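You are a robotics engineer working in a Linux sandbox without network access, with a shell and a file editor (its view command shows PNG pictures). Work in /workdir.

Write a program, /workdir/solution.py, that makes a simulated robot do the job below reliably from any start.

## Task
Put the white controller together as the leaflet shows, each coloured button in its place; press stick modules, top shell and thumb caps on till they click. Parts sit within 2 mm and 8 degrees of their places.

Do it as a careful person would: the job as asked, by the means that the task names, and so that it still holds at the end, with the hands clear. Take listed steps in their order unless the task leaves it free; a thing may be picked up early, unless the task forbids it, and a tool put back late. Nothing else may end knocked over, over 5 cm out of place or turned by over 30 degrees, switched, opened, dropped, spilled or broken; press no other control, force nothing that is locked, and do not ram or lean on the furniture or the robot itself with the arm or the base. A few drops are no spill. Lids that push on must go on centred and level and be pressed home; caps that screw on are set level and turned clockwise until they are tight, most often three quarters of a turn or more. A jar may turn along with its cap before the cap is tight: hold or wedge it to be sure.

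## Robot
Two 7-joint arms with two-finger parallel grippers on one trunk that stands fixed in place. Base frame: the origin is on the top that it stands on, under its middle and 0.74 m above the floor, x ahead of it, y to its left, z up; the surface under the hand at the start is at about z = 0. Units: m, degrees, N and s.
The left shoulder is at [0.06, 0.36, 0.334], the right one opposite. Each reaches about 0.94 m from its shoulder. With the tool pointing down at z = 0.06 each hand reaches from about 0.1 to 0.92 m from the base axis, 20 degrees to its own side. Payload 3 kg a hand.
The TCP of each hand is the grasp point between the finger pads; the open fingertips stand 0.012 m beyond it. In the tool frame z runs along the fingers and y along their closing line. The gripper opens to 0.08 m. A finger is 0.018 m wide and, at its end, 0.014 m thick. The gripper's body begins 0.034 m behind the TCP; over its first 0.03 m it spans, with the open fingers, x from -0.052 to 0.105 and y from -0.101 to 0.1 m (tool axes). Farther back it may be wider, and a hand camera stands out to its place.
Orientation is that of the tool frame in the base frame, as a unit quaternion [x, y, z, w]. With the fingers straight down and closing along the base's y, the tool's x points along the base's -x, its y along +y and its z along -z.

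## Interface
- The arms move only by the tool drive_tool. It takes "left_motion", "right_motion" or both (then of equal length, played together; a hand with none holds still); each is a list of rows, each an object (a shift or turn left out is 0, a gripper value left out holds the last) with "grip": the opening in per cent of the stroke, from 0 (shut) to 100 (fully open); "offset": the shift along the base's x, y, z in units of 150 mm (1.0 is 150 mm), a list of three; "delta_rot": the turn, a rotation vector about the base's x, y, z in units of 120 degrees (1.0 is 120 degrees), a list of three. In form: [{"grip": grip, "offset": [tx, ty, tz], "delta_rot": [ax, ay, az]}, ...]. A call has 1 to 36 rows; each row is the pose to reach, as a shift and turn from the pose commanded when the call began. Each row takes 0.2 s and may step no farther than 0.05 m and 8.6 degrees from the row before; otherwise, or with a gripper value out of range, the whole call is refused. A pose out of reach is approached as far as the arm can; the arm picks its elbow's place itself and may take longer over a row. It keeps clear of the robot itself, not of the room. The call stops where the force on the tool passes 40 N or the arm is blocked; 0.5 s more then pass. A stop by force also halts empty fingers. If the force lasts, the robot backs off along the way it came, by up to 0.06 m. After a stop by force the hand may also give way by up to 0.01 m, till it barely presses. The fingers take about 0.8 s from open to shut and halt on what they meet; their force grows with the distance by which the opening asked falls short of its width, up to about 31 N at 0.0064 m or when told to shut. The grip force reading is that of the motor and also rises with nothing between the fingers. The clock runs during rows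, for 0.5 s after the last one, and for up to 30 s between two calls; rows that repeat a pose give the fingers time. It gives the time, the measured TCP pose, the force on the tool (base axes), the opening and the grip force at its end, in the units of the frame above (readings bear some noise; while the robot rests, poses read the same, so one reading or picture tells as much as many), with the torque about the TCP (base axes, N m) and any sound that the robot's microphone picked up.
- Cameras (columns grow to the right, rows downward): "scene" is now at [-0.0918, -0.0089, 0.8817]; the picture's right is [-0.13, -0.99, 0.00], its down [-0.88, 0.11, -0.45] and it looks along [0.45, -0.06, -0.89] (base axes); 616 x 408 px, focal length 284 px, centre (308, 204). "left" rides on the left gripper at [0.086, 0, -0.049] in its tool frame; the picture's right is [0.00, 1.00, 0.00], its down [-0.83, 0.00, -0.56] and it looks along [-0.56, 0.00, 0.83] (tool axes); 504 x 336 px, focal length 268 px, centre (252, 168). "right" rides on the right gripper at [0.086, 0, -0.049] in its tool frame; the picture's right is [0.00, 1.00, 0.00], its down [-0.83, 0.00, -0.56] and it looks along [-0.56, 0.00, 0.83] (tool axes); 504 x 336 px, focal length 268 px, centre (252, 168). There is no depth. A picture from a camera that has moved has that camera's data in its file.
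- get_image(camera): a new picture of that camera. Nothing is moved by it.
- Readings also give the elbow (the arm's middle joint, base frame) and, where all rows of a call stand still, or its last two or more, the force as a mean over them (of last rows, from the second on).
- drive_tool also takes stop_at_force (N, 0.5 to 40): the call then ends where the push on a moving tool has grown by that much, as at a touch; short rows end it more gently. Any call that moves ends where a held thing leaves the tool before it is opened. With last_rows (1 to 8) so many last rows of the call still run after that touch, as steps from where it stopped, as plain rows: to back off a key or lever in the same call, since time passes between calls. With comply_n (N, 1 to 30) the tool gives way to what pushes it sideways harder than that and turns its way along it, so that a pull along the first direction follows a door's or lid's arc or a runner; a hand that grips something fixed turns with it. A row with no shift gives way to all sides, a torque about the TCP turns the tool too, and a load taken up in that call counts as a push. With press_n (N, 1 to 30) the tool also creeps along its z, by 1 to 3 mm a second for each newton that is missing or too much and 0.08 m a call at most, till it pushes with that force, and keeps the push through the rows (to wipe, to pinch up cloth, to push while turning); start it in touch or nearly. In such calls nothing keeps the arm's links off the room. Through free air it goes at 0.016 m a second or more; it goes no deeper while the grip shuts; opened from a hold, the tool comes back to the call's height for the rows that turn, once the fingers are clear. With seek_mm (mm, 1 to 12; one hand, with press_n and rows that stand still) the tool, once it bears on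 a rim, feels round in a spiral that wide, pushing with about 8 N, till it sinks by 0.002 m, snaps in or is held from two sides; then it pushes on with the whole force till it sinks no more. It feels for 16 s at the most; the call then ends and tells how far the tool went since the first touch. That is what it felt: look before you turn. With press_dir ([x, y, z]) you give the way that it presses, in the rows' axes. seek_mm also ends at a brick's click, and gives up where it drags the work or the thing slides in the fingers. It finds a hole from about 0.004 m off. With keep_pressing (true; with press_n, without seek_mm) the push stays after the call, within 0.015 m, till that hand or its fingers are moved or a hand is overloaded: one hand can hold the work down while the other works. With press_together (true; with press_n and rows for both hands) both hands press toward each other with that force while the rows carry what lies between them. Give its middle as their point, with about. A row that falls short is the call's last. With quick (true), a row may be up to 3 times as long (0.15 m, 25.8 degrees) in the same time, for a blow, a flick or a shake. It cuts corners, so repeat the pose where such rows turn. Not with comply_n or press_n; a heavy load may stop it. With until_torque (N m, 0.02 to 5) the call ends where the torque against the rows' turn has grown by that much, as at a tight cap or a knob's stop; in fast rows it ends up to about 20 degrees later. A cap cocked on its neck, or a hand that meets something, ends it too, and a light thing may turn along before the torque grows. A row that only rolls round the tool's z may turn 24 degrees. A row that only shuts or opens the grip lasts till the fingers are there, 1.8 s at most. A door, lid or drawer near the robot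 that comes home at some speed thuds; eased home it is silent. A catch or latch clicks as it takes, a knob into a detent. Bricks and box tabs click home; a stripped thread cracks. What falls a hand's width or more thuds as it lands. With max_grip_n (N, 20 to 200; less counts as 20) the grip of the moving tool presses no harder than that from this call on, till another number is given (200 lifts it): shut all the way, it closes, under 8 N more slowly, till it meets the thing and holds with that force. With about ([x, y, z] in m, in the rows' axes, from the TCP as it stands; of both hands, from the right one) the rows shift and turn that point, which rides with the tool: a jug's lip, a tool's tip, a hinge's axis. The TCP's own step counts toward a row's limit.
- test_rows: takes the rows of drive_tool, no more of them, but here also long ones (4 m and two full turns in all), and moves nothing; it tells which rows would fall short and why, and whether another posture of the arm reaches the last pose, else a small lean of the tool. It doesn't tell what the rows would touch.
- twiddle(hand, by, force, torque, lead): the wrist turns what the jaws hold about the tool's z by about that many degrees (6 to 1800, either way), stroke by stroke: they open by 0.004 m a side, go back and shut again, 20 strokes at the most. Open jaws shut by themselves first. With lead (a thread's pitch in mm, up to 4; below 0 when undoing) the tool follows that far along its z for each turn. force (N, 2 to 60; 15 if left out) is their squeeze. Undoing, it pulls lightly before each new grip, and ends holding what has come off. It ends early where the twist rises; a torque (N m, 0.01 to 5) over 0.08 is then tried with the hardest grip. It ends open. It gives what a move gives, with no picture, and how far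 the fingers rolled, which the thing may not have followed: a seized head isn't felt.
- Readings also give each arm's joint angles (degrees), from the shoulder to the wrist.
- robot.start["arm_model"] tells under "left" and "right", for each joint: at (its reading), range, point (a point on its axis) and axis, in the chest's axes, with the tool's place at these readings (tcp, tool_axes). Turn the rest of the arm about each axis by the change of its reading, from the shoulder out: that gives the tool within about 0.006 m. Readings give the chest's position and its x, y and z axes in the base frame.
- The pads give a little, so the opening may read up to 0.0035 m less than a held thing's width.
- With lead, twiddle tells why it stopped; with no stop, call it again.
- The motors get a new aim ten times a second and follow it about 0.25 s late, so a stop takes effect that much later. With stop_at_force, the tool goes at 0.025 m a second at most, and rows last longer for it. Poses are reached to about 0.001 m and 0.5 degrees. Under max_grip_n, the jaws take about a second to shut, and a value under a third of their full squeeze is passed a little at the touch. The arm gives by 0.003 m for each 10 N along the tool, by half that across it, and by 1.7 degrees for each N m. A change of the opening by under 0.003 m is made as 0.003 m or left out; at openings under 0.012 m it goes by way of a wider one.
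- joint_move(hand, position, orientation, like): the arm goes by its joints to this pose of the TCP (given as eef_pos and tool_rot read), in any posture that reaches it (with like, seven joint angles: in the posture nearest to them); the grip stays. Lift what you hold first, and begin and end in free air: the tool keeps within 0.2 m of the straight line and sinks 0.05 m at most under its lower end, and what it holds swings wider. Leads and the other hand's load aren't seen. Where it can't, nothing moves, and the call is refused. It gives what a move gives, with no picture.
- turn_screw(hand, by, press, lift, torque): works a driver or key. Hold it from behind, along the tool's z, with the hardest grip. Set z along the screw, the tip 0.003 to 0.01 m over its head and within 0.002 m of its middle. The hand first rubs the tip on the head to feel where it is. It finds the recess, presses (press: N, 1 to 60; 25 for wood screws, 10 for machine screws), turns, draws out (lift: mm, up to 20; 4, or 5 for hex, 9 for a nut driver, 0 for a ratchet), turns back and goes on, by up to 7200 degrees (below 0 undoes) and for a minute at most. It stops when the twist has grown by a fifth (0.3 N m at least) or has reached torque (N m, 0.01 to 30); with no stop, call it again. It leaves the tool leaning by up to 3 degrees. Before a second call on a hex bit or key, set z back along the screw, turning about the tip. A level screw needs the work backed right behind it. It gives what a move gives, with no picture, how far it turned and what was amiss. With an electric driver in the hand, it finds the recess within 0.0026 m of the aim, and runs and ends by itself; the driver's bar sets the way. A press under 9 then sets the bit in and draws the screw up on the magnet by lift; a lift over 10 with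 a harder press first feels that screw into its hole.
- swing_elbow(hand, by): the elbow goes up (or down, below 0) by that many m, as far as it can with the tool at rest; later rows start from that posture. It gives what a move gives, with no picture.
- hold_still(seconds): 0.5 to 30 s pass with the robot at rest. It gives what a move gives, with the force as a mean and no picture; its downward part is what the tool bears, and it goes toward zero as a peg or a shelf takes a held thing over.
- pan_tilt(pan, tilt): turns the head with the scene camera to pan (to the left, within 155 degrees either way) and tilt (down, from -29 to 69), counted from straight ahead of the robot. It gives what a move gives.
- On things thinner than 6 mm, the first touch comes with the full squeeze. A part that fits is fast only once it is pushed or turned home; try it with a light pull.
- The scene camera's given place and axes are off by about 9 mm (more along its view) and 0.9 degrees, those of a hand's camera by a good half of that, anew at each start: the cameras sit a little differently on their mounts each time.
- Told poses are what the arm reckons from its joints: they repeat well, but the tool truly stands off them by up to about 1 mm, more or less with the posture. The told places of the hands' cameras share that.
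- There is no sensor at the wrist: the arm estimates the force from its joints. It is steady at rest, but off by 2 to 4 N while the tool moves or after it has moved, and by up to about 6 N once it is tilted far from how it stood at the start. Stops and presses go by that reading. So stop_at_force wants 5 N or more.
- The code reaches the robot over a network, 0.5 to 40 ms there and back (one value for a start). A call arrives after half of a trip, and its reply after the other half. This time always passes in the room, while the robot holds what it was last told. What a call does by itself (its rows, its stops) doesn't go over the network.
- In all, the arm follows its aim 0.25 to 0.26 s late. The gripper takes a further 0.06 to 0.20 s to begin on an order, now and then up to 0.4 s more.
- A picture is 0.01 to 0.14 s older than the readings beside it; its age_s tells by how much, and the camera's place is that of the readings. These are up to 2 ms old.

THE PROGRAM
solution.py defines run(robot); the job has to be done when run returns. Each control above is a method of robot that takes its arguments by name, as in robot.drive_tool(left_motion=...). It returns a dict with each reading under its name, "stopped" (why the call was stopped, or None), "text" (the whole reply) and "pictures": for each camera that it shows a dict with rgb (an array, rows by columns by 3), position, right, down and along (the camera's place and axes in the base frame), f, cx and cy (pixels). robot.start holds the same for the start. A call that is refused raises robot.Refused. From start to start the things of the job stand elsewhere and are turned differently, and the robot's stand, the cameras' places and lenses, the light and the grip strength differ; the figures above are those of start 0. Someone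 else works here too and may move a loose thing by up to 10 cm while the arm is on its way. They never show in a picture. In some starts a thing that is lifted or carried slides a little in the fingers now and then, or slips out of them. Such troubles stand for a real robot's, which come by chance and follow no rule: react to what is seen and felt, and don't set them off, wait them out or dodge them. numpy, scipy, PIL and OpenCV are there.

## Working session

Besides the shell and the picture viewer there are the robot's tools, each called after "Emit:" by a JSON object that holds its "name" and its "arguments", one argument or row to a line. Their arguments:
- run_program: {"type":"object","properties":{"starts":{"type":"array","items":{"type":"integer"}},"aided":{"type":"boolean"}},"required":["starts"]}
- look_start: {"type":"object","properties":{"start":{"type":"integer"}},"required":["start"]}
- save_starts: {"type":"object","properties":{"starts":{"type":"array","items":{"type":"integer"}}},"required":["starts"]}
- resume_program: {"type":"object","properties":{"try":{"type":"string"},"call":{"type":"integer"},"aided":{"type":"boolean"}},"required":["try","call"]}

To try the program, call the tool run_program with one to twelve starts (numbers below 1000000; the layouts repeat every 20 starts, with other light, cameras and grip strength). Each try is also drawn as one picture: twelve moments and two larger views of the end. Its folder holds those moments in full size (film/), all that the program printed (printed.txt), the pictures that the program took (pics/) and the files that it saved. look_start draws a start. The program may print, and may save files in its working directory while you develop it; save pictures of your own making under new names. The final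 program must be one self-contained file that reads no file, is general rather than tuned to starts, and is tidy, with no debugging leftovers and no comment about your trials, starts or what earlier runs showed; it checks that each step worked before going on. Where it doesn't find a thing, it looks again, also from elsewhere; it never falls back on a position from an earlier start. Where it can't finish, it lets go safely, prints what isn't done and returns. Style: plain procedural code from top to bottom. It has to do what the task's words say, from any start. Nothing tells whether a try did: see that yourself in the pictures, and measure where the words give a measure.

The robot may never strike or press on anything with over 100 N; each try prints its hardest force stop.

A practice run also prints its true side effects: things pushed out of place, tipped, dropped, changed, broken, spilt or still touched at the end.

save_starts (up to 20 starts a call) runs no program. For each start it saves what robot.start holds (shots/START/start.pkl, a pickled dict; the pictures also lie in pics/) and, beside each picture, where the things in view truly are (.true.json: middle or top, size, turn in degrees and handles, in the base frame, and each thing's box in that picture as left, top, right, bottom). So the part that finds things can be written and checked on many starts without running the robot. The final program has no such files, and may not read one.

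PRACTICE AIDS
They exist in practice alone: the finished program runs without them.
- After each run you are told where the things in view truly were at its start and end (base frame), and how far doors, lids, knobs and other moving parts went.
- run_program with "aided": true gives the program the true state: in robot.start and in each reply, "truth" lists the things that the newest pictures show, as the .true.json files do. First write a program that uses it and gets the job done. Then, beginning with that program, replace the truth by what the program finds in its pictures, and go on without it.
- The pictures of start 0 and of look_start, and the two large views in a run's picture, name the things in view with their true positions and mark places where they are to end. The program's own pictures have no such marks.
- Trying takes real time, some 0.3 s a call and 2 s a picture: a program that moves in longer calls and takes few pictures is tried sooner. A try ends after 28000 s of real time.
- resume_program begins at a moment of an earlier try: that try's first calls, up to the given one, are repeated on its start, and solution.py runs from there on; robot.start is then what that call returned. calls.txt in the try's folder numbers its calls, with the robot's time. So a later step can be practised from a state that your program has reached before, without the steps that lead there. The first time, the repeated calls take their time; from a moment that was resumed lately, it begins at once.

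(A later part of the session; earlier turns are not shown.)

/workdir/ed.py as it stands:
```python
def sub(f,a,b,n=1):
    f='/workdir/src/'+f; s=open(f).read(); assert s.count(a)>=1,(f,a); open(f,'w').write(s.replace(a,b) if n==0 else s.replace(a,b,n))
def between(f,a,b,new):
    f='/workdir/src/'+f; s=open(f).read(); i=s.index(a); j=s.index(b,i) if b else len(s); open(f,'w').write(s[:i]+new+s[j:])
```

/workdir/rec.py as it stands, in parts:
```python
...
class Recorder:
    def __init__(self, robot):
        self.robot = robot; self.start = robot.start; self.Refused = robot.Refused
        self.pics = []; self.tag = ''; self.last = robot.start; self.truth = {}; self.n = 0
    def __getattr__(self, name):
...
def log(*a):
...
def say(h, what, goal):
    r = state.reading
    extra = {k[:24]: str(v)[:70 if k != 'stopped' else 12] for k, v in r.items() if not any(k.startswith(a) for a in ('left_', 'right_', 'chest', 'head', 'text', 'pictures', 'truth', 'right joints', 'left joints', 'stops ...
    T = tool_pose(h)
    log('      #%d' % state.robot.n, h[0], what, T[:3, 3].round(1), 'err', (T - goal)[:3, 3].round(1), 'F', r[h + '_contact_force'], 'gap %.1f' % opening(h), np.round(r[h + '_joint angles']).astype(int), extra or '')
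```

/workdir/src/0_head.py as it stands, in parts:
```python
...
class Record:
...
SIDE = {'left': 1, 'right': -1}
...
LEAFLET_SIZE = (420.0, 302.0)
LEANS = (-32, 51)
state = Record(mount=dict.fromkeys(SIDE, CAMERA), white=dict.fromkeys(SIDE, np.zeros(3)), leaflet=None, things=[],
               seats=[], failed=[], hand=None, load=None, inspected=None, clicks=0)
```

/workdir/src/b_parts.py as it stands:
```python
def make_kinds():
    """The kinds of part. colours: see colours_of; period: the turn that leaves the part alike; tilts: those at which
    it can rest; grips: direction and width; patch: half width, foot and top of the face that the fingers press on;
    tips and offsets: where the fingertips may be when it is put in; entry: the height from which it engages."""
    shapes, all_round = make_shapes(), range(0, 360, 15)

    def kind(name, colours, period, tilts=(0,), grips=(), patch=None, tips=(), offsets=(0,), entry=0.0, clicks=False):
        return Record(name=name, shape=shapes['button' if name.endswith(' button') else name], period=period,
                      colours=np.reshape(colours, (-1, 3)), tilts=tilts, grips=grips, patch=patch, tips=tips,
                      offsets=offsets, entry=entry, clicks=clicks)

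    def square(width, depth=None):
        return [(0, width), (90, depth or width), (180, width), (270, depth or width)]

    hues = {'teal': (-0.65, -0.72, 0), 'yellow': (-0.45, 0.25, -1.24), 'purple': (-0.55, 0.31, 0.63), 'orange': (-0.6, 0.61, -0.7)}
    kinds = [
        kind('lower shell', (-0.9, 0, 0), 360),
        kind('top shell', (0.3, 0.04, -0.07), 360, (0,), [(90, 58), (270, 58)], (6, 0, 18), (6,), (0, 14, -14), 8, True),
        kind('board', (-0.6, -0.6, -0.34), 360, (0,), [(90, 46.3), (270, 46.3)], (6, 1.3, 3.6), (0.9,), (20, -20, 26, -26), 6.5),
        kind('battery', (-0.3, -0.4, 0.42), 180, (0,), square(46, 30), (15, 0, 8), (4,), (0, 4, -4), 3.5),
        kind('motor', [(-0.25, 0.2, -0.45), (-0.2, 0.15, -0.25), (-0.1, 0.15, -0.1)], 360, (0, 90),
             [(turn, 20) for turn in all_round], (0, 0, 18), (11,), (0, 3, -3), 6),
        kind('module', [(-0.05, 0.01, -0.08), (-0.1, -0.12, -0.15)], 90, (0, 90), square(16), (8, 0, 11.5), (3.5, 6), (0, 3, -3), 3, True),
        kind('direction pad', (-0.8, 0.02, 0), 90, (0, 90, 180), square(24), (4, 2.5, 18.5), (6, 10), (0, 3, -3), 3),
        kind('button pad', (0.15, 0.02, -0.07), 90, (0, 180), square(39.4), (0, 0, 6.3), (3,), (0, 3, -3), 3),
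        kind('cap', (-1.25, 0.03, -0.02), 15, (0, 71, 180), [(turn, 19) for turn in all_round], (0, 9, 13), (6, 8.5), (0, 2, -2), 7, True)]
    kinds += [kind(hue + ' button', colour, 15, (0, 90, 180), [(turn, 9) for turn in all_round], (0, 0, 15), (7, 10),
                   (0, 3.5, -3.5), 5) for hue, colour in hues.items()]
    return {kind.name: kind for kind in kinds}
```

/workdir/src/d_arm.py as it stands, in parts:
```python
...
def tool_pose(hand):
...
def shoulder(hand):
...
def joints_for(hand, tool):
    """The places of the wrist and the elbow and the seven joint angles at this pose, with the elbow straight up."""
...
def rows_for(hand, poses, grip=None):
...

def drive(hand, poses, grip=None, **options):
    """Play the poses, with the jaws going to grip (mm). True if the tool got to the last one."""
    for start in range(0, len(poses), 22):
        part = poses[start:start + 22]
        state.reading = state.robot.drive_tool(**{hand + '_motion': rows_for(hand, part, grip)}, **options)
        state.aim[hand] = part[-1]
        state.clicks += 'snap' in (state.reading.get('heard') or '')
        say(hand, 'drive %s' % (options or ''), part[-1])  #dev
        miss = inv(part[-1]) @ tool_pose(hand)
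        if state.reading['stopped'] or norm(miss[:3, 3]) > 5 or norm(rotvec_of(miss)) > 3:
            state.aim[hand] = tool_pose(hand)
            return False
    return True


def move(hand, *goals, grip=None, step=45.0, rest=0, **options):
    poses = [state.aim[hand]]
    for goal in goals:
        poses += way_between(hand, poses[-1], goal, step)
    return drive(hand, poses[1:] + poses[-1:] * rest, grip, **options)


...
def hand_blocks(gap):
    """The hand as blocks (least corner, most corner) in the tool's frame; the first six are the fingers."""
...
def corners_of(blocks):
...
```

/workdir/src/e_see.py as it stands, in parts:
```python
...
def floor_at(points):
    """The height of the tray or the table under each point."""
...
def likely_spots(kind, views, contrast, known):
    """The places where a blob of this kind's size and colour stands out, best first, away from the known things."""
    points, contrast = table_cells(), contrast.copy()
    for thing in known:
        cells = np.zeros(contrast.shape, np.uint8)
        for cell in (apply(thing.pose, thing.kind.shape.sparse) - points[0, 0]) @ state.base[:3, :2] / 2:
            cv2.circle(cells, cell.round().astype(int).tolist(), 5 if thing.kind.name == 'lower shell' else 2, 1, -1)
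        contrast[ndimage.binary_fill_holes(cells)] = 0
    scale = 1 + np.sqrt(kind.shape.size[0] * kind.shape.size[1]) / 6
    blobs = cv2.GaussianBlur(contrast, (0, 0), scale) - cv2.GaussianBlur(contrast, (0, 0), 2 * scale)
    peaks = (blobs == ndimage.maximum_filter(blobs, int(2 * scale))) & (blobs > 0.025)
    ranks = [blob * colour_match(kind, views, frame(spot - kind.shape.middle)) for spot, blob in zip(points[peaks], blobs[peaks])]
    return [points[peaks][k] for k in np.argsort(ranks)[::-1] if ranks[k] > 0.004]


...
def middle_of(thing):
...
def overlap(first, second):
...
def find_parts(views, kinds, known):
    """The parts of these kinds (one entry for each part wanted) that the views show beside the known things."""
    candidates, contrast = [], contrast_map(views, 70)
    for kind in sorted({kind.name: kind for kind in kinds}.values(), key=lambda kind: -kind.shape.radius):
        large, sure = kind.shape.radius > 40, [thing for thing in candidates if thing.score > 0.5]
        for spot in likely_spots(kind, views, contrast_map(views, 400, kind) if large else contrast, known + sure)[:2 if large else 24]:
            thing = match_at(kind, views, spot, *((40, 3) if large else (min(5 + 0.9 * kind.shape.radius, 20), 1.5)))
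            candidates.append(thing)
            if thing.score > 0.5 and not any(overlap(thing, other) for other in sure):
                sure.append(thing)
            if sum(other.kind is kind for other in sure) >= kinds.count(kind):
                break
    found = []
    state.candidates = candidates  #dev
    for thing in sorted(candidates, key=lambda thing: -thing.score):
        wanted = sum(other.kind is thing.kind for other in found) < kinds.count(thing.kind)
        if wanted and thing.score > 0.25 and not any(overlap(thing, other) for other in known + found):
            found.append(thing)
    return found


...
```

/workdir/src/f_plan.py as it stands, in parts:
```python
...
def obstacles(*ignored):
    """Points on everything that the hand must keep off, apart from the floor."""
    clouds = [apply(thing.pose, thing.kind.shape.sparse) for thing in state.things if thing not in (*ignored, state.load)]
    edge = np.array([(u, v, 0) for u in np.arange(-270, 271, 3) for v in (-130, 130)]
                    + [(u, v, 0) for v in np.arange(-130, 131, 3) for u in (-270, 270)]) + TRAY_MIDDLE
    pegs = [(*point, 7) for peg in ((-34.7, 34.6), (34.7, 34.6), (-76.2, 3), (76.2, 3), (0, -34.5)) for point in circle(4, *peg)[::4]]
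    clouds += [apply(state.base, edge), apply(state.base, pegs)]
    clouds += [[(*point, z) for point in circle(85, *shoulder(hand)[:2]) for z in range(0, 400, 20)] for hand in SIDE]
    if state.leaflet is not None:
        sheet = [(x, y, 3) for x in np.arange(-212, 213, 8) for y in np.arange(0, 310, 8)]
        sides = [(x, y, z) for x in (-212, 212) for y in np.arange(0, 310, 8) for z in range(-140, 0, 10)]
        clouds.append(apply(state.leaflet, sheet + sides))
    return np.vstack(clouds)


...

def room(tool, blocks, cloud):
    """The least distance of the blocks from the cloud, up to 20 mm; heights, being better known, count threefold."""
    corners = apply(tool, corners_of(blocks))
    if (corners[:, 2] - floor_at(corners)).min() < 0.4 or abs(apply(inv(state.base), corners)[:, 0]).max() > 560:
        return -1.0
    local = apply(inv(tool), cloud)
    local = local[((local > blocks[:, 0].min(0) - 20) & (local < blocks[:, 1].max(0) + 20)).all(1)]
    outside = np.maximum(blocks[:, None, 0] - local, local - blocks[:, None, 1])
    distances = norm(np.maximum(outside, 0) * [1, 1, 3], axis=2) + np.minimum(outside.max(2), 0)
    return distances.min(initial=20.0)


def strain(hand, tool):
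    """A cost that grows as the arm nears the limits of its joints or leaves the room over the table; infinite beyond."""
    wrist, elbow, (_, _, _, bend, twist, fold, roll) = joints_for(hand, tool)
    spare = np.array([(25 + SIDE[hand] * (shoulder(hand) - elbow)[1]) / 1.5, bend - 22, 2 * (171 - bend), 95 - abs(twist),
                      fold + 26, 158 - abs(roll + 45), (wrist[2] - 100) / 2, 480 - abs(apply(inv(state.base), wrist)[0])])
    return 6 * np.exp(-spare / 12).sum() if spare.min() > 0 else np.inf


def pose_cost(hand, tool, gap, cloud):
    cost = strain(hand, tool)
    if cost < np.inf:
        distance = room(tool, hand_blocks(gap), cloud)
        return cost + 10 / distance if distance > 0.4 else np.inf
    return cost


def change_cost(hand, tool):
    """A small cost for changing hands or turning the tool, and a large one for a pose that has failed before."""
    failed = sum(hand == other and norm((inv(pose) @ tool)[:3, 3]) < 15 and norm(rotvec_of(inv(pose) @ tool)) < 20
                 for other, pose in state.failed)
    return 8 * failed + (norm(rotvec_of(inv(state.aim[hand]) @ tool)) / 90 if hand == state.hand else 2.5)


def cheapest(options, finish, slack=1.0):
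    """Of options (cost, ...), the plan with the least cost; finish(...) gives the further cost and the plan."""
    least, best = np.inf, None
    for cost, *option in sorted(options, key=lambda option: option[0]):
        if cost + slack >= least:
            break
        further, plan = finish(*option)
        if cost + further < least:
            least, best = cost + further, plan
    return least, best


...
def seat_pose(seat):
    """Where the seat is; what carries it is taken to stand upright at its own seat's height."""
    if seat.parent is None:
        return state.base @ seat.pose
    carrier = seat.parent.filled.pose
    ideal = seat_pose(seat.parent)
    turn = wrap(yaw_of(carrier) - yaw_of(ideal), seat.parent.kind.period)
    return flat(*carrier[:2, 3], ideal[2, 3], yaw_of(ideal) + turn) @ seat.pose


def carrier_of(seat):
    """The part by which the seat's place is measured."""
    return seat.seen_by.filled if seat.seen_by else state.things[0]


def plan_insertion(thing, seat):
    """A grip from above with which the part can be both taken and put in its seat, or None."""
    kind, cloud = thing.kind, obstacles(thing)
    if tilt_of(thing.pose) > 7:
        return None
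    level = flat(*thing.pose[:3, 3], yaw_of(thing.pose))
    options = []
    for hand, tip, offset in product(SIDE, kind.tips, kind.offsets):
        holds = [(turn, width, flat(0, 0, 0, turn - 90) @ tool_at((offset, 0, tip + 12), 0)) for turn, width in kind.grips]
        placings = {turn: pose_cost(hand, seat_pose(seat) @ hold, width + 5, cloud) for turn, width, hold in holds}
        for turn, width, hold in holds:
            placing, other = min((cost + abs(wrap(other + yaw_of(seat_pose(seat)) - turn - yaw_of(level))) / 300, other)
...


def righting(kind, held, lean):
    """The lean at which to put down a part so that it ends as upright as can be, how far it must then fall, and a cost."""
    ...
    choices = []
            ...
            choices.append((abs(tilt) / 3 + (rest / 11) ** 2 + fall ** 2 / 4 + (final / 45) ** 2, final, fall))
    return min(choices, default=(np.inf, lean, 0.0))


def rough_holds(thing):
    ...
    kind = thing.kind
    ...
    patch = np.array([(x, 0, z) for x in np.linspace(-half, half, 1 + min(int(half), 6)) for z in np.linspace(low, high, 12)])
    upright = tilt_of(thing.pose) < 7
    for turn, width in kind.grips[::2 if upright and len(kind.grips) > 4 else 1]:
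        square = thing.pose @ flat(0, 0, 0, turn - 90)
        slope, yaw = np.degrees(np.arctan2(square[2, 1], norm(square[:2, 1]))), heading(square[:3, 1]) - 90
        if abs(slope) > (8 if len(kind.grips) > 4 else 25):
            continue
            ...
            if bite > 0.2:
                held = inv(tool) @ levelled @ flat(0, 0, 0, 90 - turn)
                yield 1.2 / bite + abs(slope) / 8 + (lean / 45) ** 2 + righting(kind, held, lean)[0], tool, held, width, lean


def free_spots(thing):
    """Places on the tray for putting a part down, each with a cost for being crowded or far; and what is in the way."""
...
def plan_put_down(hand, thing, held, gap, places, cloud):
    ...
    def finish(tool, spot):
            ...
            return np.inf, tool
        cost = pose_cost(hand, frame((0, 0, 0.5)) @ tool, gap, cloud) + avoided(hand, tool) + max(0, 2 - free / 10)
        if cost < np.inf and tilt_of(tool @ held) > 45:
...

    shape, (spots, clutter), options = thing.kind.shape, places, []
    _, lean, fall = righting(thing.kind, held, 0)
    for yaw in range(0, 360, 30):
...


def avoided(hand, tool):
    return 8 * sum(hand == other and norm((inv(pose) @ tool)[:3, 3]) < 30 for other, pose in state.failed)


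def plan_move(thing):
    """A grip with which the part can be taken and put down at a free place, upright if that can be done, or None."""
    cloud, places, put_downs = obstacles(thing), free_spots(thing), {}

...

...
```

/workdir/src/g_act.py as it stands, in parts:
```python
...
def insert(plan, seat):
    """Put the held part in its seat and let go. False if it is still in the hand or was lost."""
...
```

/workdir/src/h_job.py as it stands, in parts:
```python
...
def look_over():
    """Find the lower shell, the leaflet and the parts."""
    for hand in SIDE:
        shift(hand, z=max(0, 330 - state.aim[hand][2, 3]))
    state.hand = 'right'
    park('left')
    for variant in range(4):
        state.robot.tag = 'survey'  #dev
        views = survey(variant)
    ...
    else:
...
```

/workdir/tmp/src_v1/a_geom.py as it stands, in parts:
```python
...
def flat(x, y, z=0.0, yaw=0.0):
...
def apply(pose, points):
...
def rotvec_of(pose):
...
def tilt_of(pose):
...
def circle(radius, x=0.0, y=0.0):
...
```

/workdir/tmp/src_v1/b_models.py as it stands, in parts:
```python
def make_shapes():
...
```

```bash
cd /workdir && cp -r src tmp/src_ctx4 && cat > /tmp/e1.py <<'E'
import sys; sys.path.insert(0,'/workdir')
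from ed import *
# ---- head
sub('0_head.py',"""LEANS = (-32, 51)
""","""LEANS = (-32, 51)
BODY_RADIUS = 107.0
HIGH = 180.0
""")
sub('0_head.py',"seats=[], failed=[], hand=None, load=None, inspected=None, clicks=0)","seats=[], failed=[], refuted=[], hand='right', load=None, inspected=None, clicks=0)")
# ---- parts
between('b_parts.py','def make_kinds','    hues = ','''def make_kinds():
    """The kinds of part. colours: see colours_of; period: the turn that leaves the part alike; tilts: those at which
    it can rest; grips: direction, width and place along the fingers' face, and spare ones that serve only for moving
    it; patch: half width, foot and top of the face that the fingers press on; tips and offsets: where the fingertips
    may be when it is put in; entry: the height from which it engages."""
    def kind(name, colours, period, tilts=(0,), grips=(), patch=None, tips=(), offsets=(0,), entry=0.0, clicks=False,
             spare=()):
        return Record(name=name, shape=shapes['button' if name.endswith(' button') else name], period=period,
                      colours=np.reshape(colours, (-1, 3)), tilts=tilts, grips=grips, patch=patch, tips=tips,
                      offsets=offsets, entry=entry, clicks=clicks, spare=spare)

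    def square(width, depth=None):
        return [(turn, depth if depth and turn % 180 else width, 0) for turn in range(0, 360, 90)]

    def all_round(width):
        return [(turn, width, 0) for turn in range(0, 360, 15)]

    shapes = make_shapes()
''')
sub('b_parts.py',"[(90, 58), (270, 58)]","square(58)[1::2]")
sub('b_parts.py',"[(90, 46.3), (270, 46.3)]","square(46.3)[1::2]")
sub('b_parts.py',"[(turn, 20) for turn in all_round]","all_round(20)")
sub('b_parts.py',"[(turn, 19) for turn in all_round]","all_round(19)")
sub('b_parts.py',"[(turn, 9) for turn in all_round]","all_round(9)")
sub('b_parts.py',"(0, 0, 6.3), (3,), (0, 3, -3), 3),","(0, 0, 6.3), (1.8, 3), (0, 3, -3), 3,\n             spare=[(turn, 32.1, place) for turn in range(45, 360, 90) for place in (-8.84, 8.84)]),")
# ---- plan
sub('f_plan.py',"""    clouds += [[(*point, z) for point in circle(85, *shoulder(hand)[:2]) for z in range(0, 400, 20)] for hand in SIDE]
""","")
between('f_plan.py','def room(','def strain','''def room(tool, blocks, cloud):
    """The least distance of the blocks from the cloud and the robot's body, up to 20 mm; heights, being better known,
    count threefold."""
    def beyond(points):
        return np.maximum(blocks[:, None, 0] - points, points - blocks[:, None, 1])

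    corners = apply(tool, corners_of(blocks))
    if (corners[:, 2] - floor_at(corners)).min() < 0.4 or abs(apply(inv(state.base), corners)[:, 0]).max() > 560:
        return -1.0
    body = apply(inv(tool), shoulder('left' if tool[1, 3] > 0 else 'right') - np.outer(range(0, 340, 10), (0, 0, 1)))
    from_body = norm(np.maximum(beyond(body), 0), axis=2).min() - BODY_RADIUS
    local = apply(inv(tool), cloud)
    outside = beyond(local[((local > blocks[:, 0].min(0) - 20) & (local < blocks[:, 1].max(0) + 20)).all(1)])
    distances = norm(np.maximum(outside, 0) * [1, 1, 3], axis=2) + np.minimum(outside.max(2), 0)
    return min(distances.min(initial=20.0), from_body)


''')
between('f_plan.py','def pose_cost','def cheapest','''def pose_cost(hand, tool, gap, cloud):
    """A cost for strain, for being near the cloud and for being like a pose that has failed before."""
    cost = strain(hand, tool)
    distance = room(tool, hand_blocks(gap), cloud) if cost < np.inf else 0
    if distance < 0.4:
        return np.inf
    changes = [inv(pose) @ tool for other, pose in state.failed if other == hand]
    return cost + 10 / distance + 8 * sum(norm(change[:3, 3]) < 18 and norm(rotvec_of(change)) < 20 for change in changes)


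def change_cost(hand, tool):
    """A small cost for changing hands or turning the tool."""
    return norm(rotvec_of(inv(state.aim[hand]) @ tool)) / 90 if hand == state.hand else 2.5


''')
sub('f_plan.py',"""        return state.base @ seat.pose
""","""        return state.things[0].pose @ seat.pose
""")
between('f_plan.py','def carrier_of','def plan_insertion','''def carrier_of(seat):
    return seat.parent.filled if seat.parent else state.things[0]


def carried_by(carrier):
    """The part of the assembly and all that sits on it."""
    seats = [seat for seat in state.seats if seat.filled and carrier_of(seat) is carrier]
    return [carrier] + [thing for seat in seats for thing in carried_by(seat.filled)]


''')
sub('f_plan.py',"for turn, width in kind.grips]","for turn, width, _ in kind.grips]")
sub('f_plan.py',"""    upright = tilt_of(thing.pose) < 7
    for turn, width in kind.grips[::2 if upright and len(kind.grips) > 4 else 1]:
        square = thing.pose @ flat(0, 0, 0, turn - 90)
""","""    is_round = len(kind.grips) > 4
    for turn, width, place in [*kind.grips[::2 if is_round and tilt_of(thing.pose) < 7 else 1], *kind.spare]:
        grip = flat(0, 0, 0, turn - 90) @ flat(place, 0)
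        square = thing.pose @ grip
""")
sub('f_plan.py',"(8 if len(kind.grips) > 4 else 25)","(8 if is_round else 25)")
sub('f_plan.py',"""                held = inv(tool) @ levelled @ flat(0, 0, 0, 90 - turn)
                yield 1.2 / bite + abs(slope) / 8 + (lean / 45) ** 2 + righting(kind, held, lean)[0], tool, held, width, lean
""","""                held = inv(tool) @ levelled @ inv(grip)
                cost = 1.2 / bite + abs(slope) / 8 + (lean / 45) ** 2 + abs(place) / 4 + righting(kind, held)[0]
                yield cost, tool, held, width, lean
""")
sub('f_plan.py',"def righting(kind, held, lean):","def righting(kind, held):")
sub('f_plan.py',"default=(np.inf, lean, 0.0))","default=(np.inf, 0.0, 0.0))")
sub('f_plan.py',"righting(thing.kind, held, 0)","righting(thing.kind, held)")
sub('f_plan.py',"gap, cloud) + avoided(hand, tool) + max(","gap, cloud) + max(")
between('f_plan.py','def avoided','def plan_move','')
sub('f_plan.py','''def plan_move(thing):
    """A grip with which the part can be taken and put down at a free place, upright if that can be done, or None."""
    cloud, places, put_downs = obstacles(thing), free_spots(thing), {}''','''def plan_move(thing, *ignored):
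    """A grip with which the part can be taken and put down at a free place, upright if that can be done, or None."""
    cloud, places, put_downs = obstacles(thing, *ignored), free_spots(thing), {}''')
open('/workdir/src/f_plan.py','a').write('''

def choose_plan(seat):
    """What to do next for the seat: put a part in, move one to where that can be done, or move its neighbour away."""
    def nearest(things, place):
        return sorted(things, key=lambda thing: norm(middle_of(thing) - place) * (thing is not state.inspected))

    loose = [thing for thing in state.things if not thing.seated]
    wanted = nearest([thing for thing in loose if thing.kind is seat.kind], seat_pose(seat)[:3, 3])
    for thing in wanted:
        plan = plan_insertion(thing, seat) or plan_move(thing)
        if plan:
            return plan
    for thing in wanted:
        neighbours = nearest([other for other in loose if other is not thing], middle_of(thing))[:3]
        for other, ignored in [(other, [other]) for other in neighbours] + [(other, neighbours) for other in neighbours]:
            plan = plan_move(thing, *ignored) and plan_move(other)
            if plan:
                return plan
    return None
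''')
# ---- see
sub('e_see.py',"""    scale = 1 + np.sqrt(kind.shape.size[0]""","""    for hand in SIDE:
        contrast[norm((points - shoulder(hand))[..., :2], axis=2) < BODY_RADIUS - 10] = 0
    if state.leaflet is not None:
        across, _, out = np.moveaxis(apply(inv(state.leaflet), points), -1, 0)
        contrast[(abs(across) < LEAFLET_SIZE[0] / 2 + 5) & (out < 0)] = 0
    scale = 1 + np.sqrt(kind.shape.size[0]""")
sub('e_see.py',"""            candidates.append(thing)
""","""            if any(other.kind is kind and overlap(thing, other) for other in state.refuted):
                thing.score *= 0.4
            candidates.append(thing)
""")
sub('e_see.py',"key=lambda thing: -thing.score):","key=lambda thing: -thing.score * thing.kind.shape.radius ** 0.2):")
sub('e_see.py',"thing.score > 0.25 and not any(overlap","thing.score > 0.18 and not any(overlap")
# ---- arm
between('d_arm.py','def drive(','def move(','''def got_there(hand, goal, reading):
    """Take in the reading after a move. True if the tool is at the goal."""
    state.reading = reading
    state.clicks += 'snap' in (reading.get('heard') or '')
    say(hand, '', goal)  #dev
    miss = inv(goal) @ tool_pose(hand)
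    there = not reading.get('stopped') and norm(miss[:3, 3]) < 5 and norm(rotvec_of(miss)) < 3
    state.aim[hand] = goal if there else tool_pose(hand)
    return there


def drive(hand, poses, grip=None, **options):
    """Play the poses, with the jaws going to grip (mm). True if the tool got to the last one."""
    for start in range(0, len(poses), 22):
        part = poses[start:start + 22]
        state.robot.what = 'drive %s' % (options or '')  #dev
        if not got_there(hand, part[-1], state.robot.drive_tool(**{hand + '_motion': rows_for(hand, part, grip)}, **options)):
            return False
    return True


def swing(hand, goal):
    """Go to the goal by the joints, which also sets the elbow straight up. True if the tool got there."""
    try:
        state.robot.what = 'swing'  #dev
        reading = state.robot.joint_move(hand=hand, position=list(goal[:3, 3] / 1000), like=list(joints_for(hand, goal)[2]),
                                         orientation=list(Rotation.from_matrix(goal[:3, :3]).as_quat()))
    except state.robot.Refused:
        log('  swing refused')  #dev
        return False
    return got_there(hand, goal, reading)


''')
E
python /tmp/e1.py && sed -i "s/h\[0\], what, T/h[0], what or state.robot.what, T/; s/self.truth = {}; self.n = 0/self.truth = {}; self.n = 0; self.what = ''/" rec.py && grep -n "righting" t3.py
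```

```text
20:            thing.pose=T@plan.held; out+=' => %s yaw %.0f lean %.0f tilt %.0f fall %.1f %.0fs'%(n[:2].round(),n[6],n[4],tilt_of(thing.pose),righting(thing.kind,plan.held,0)[2],time.time()-t0)
```

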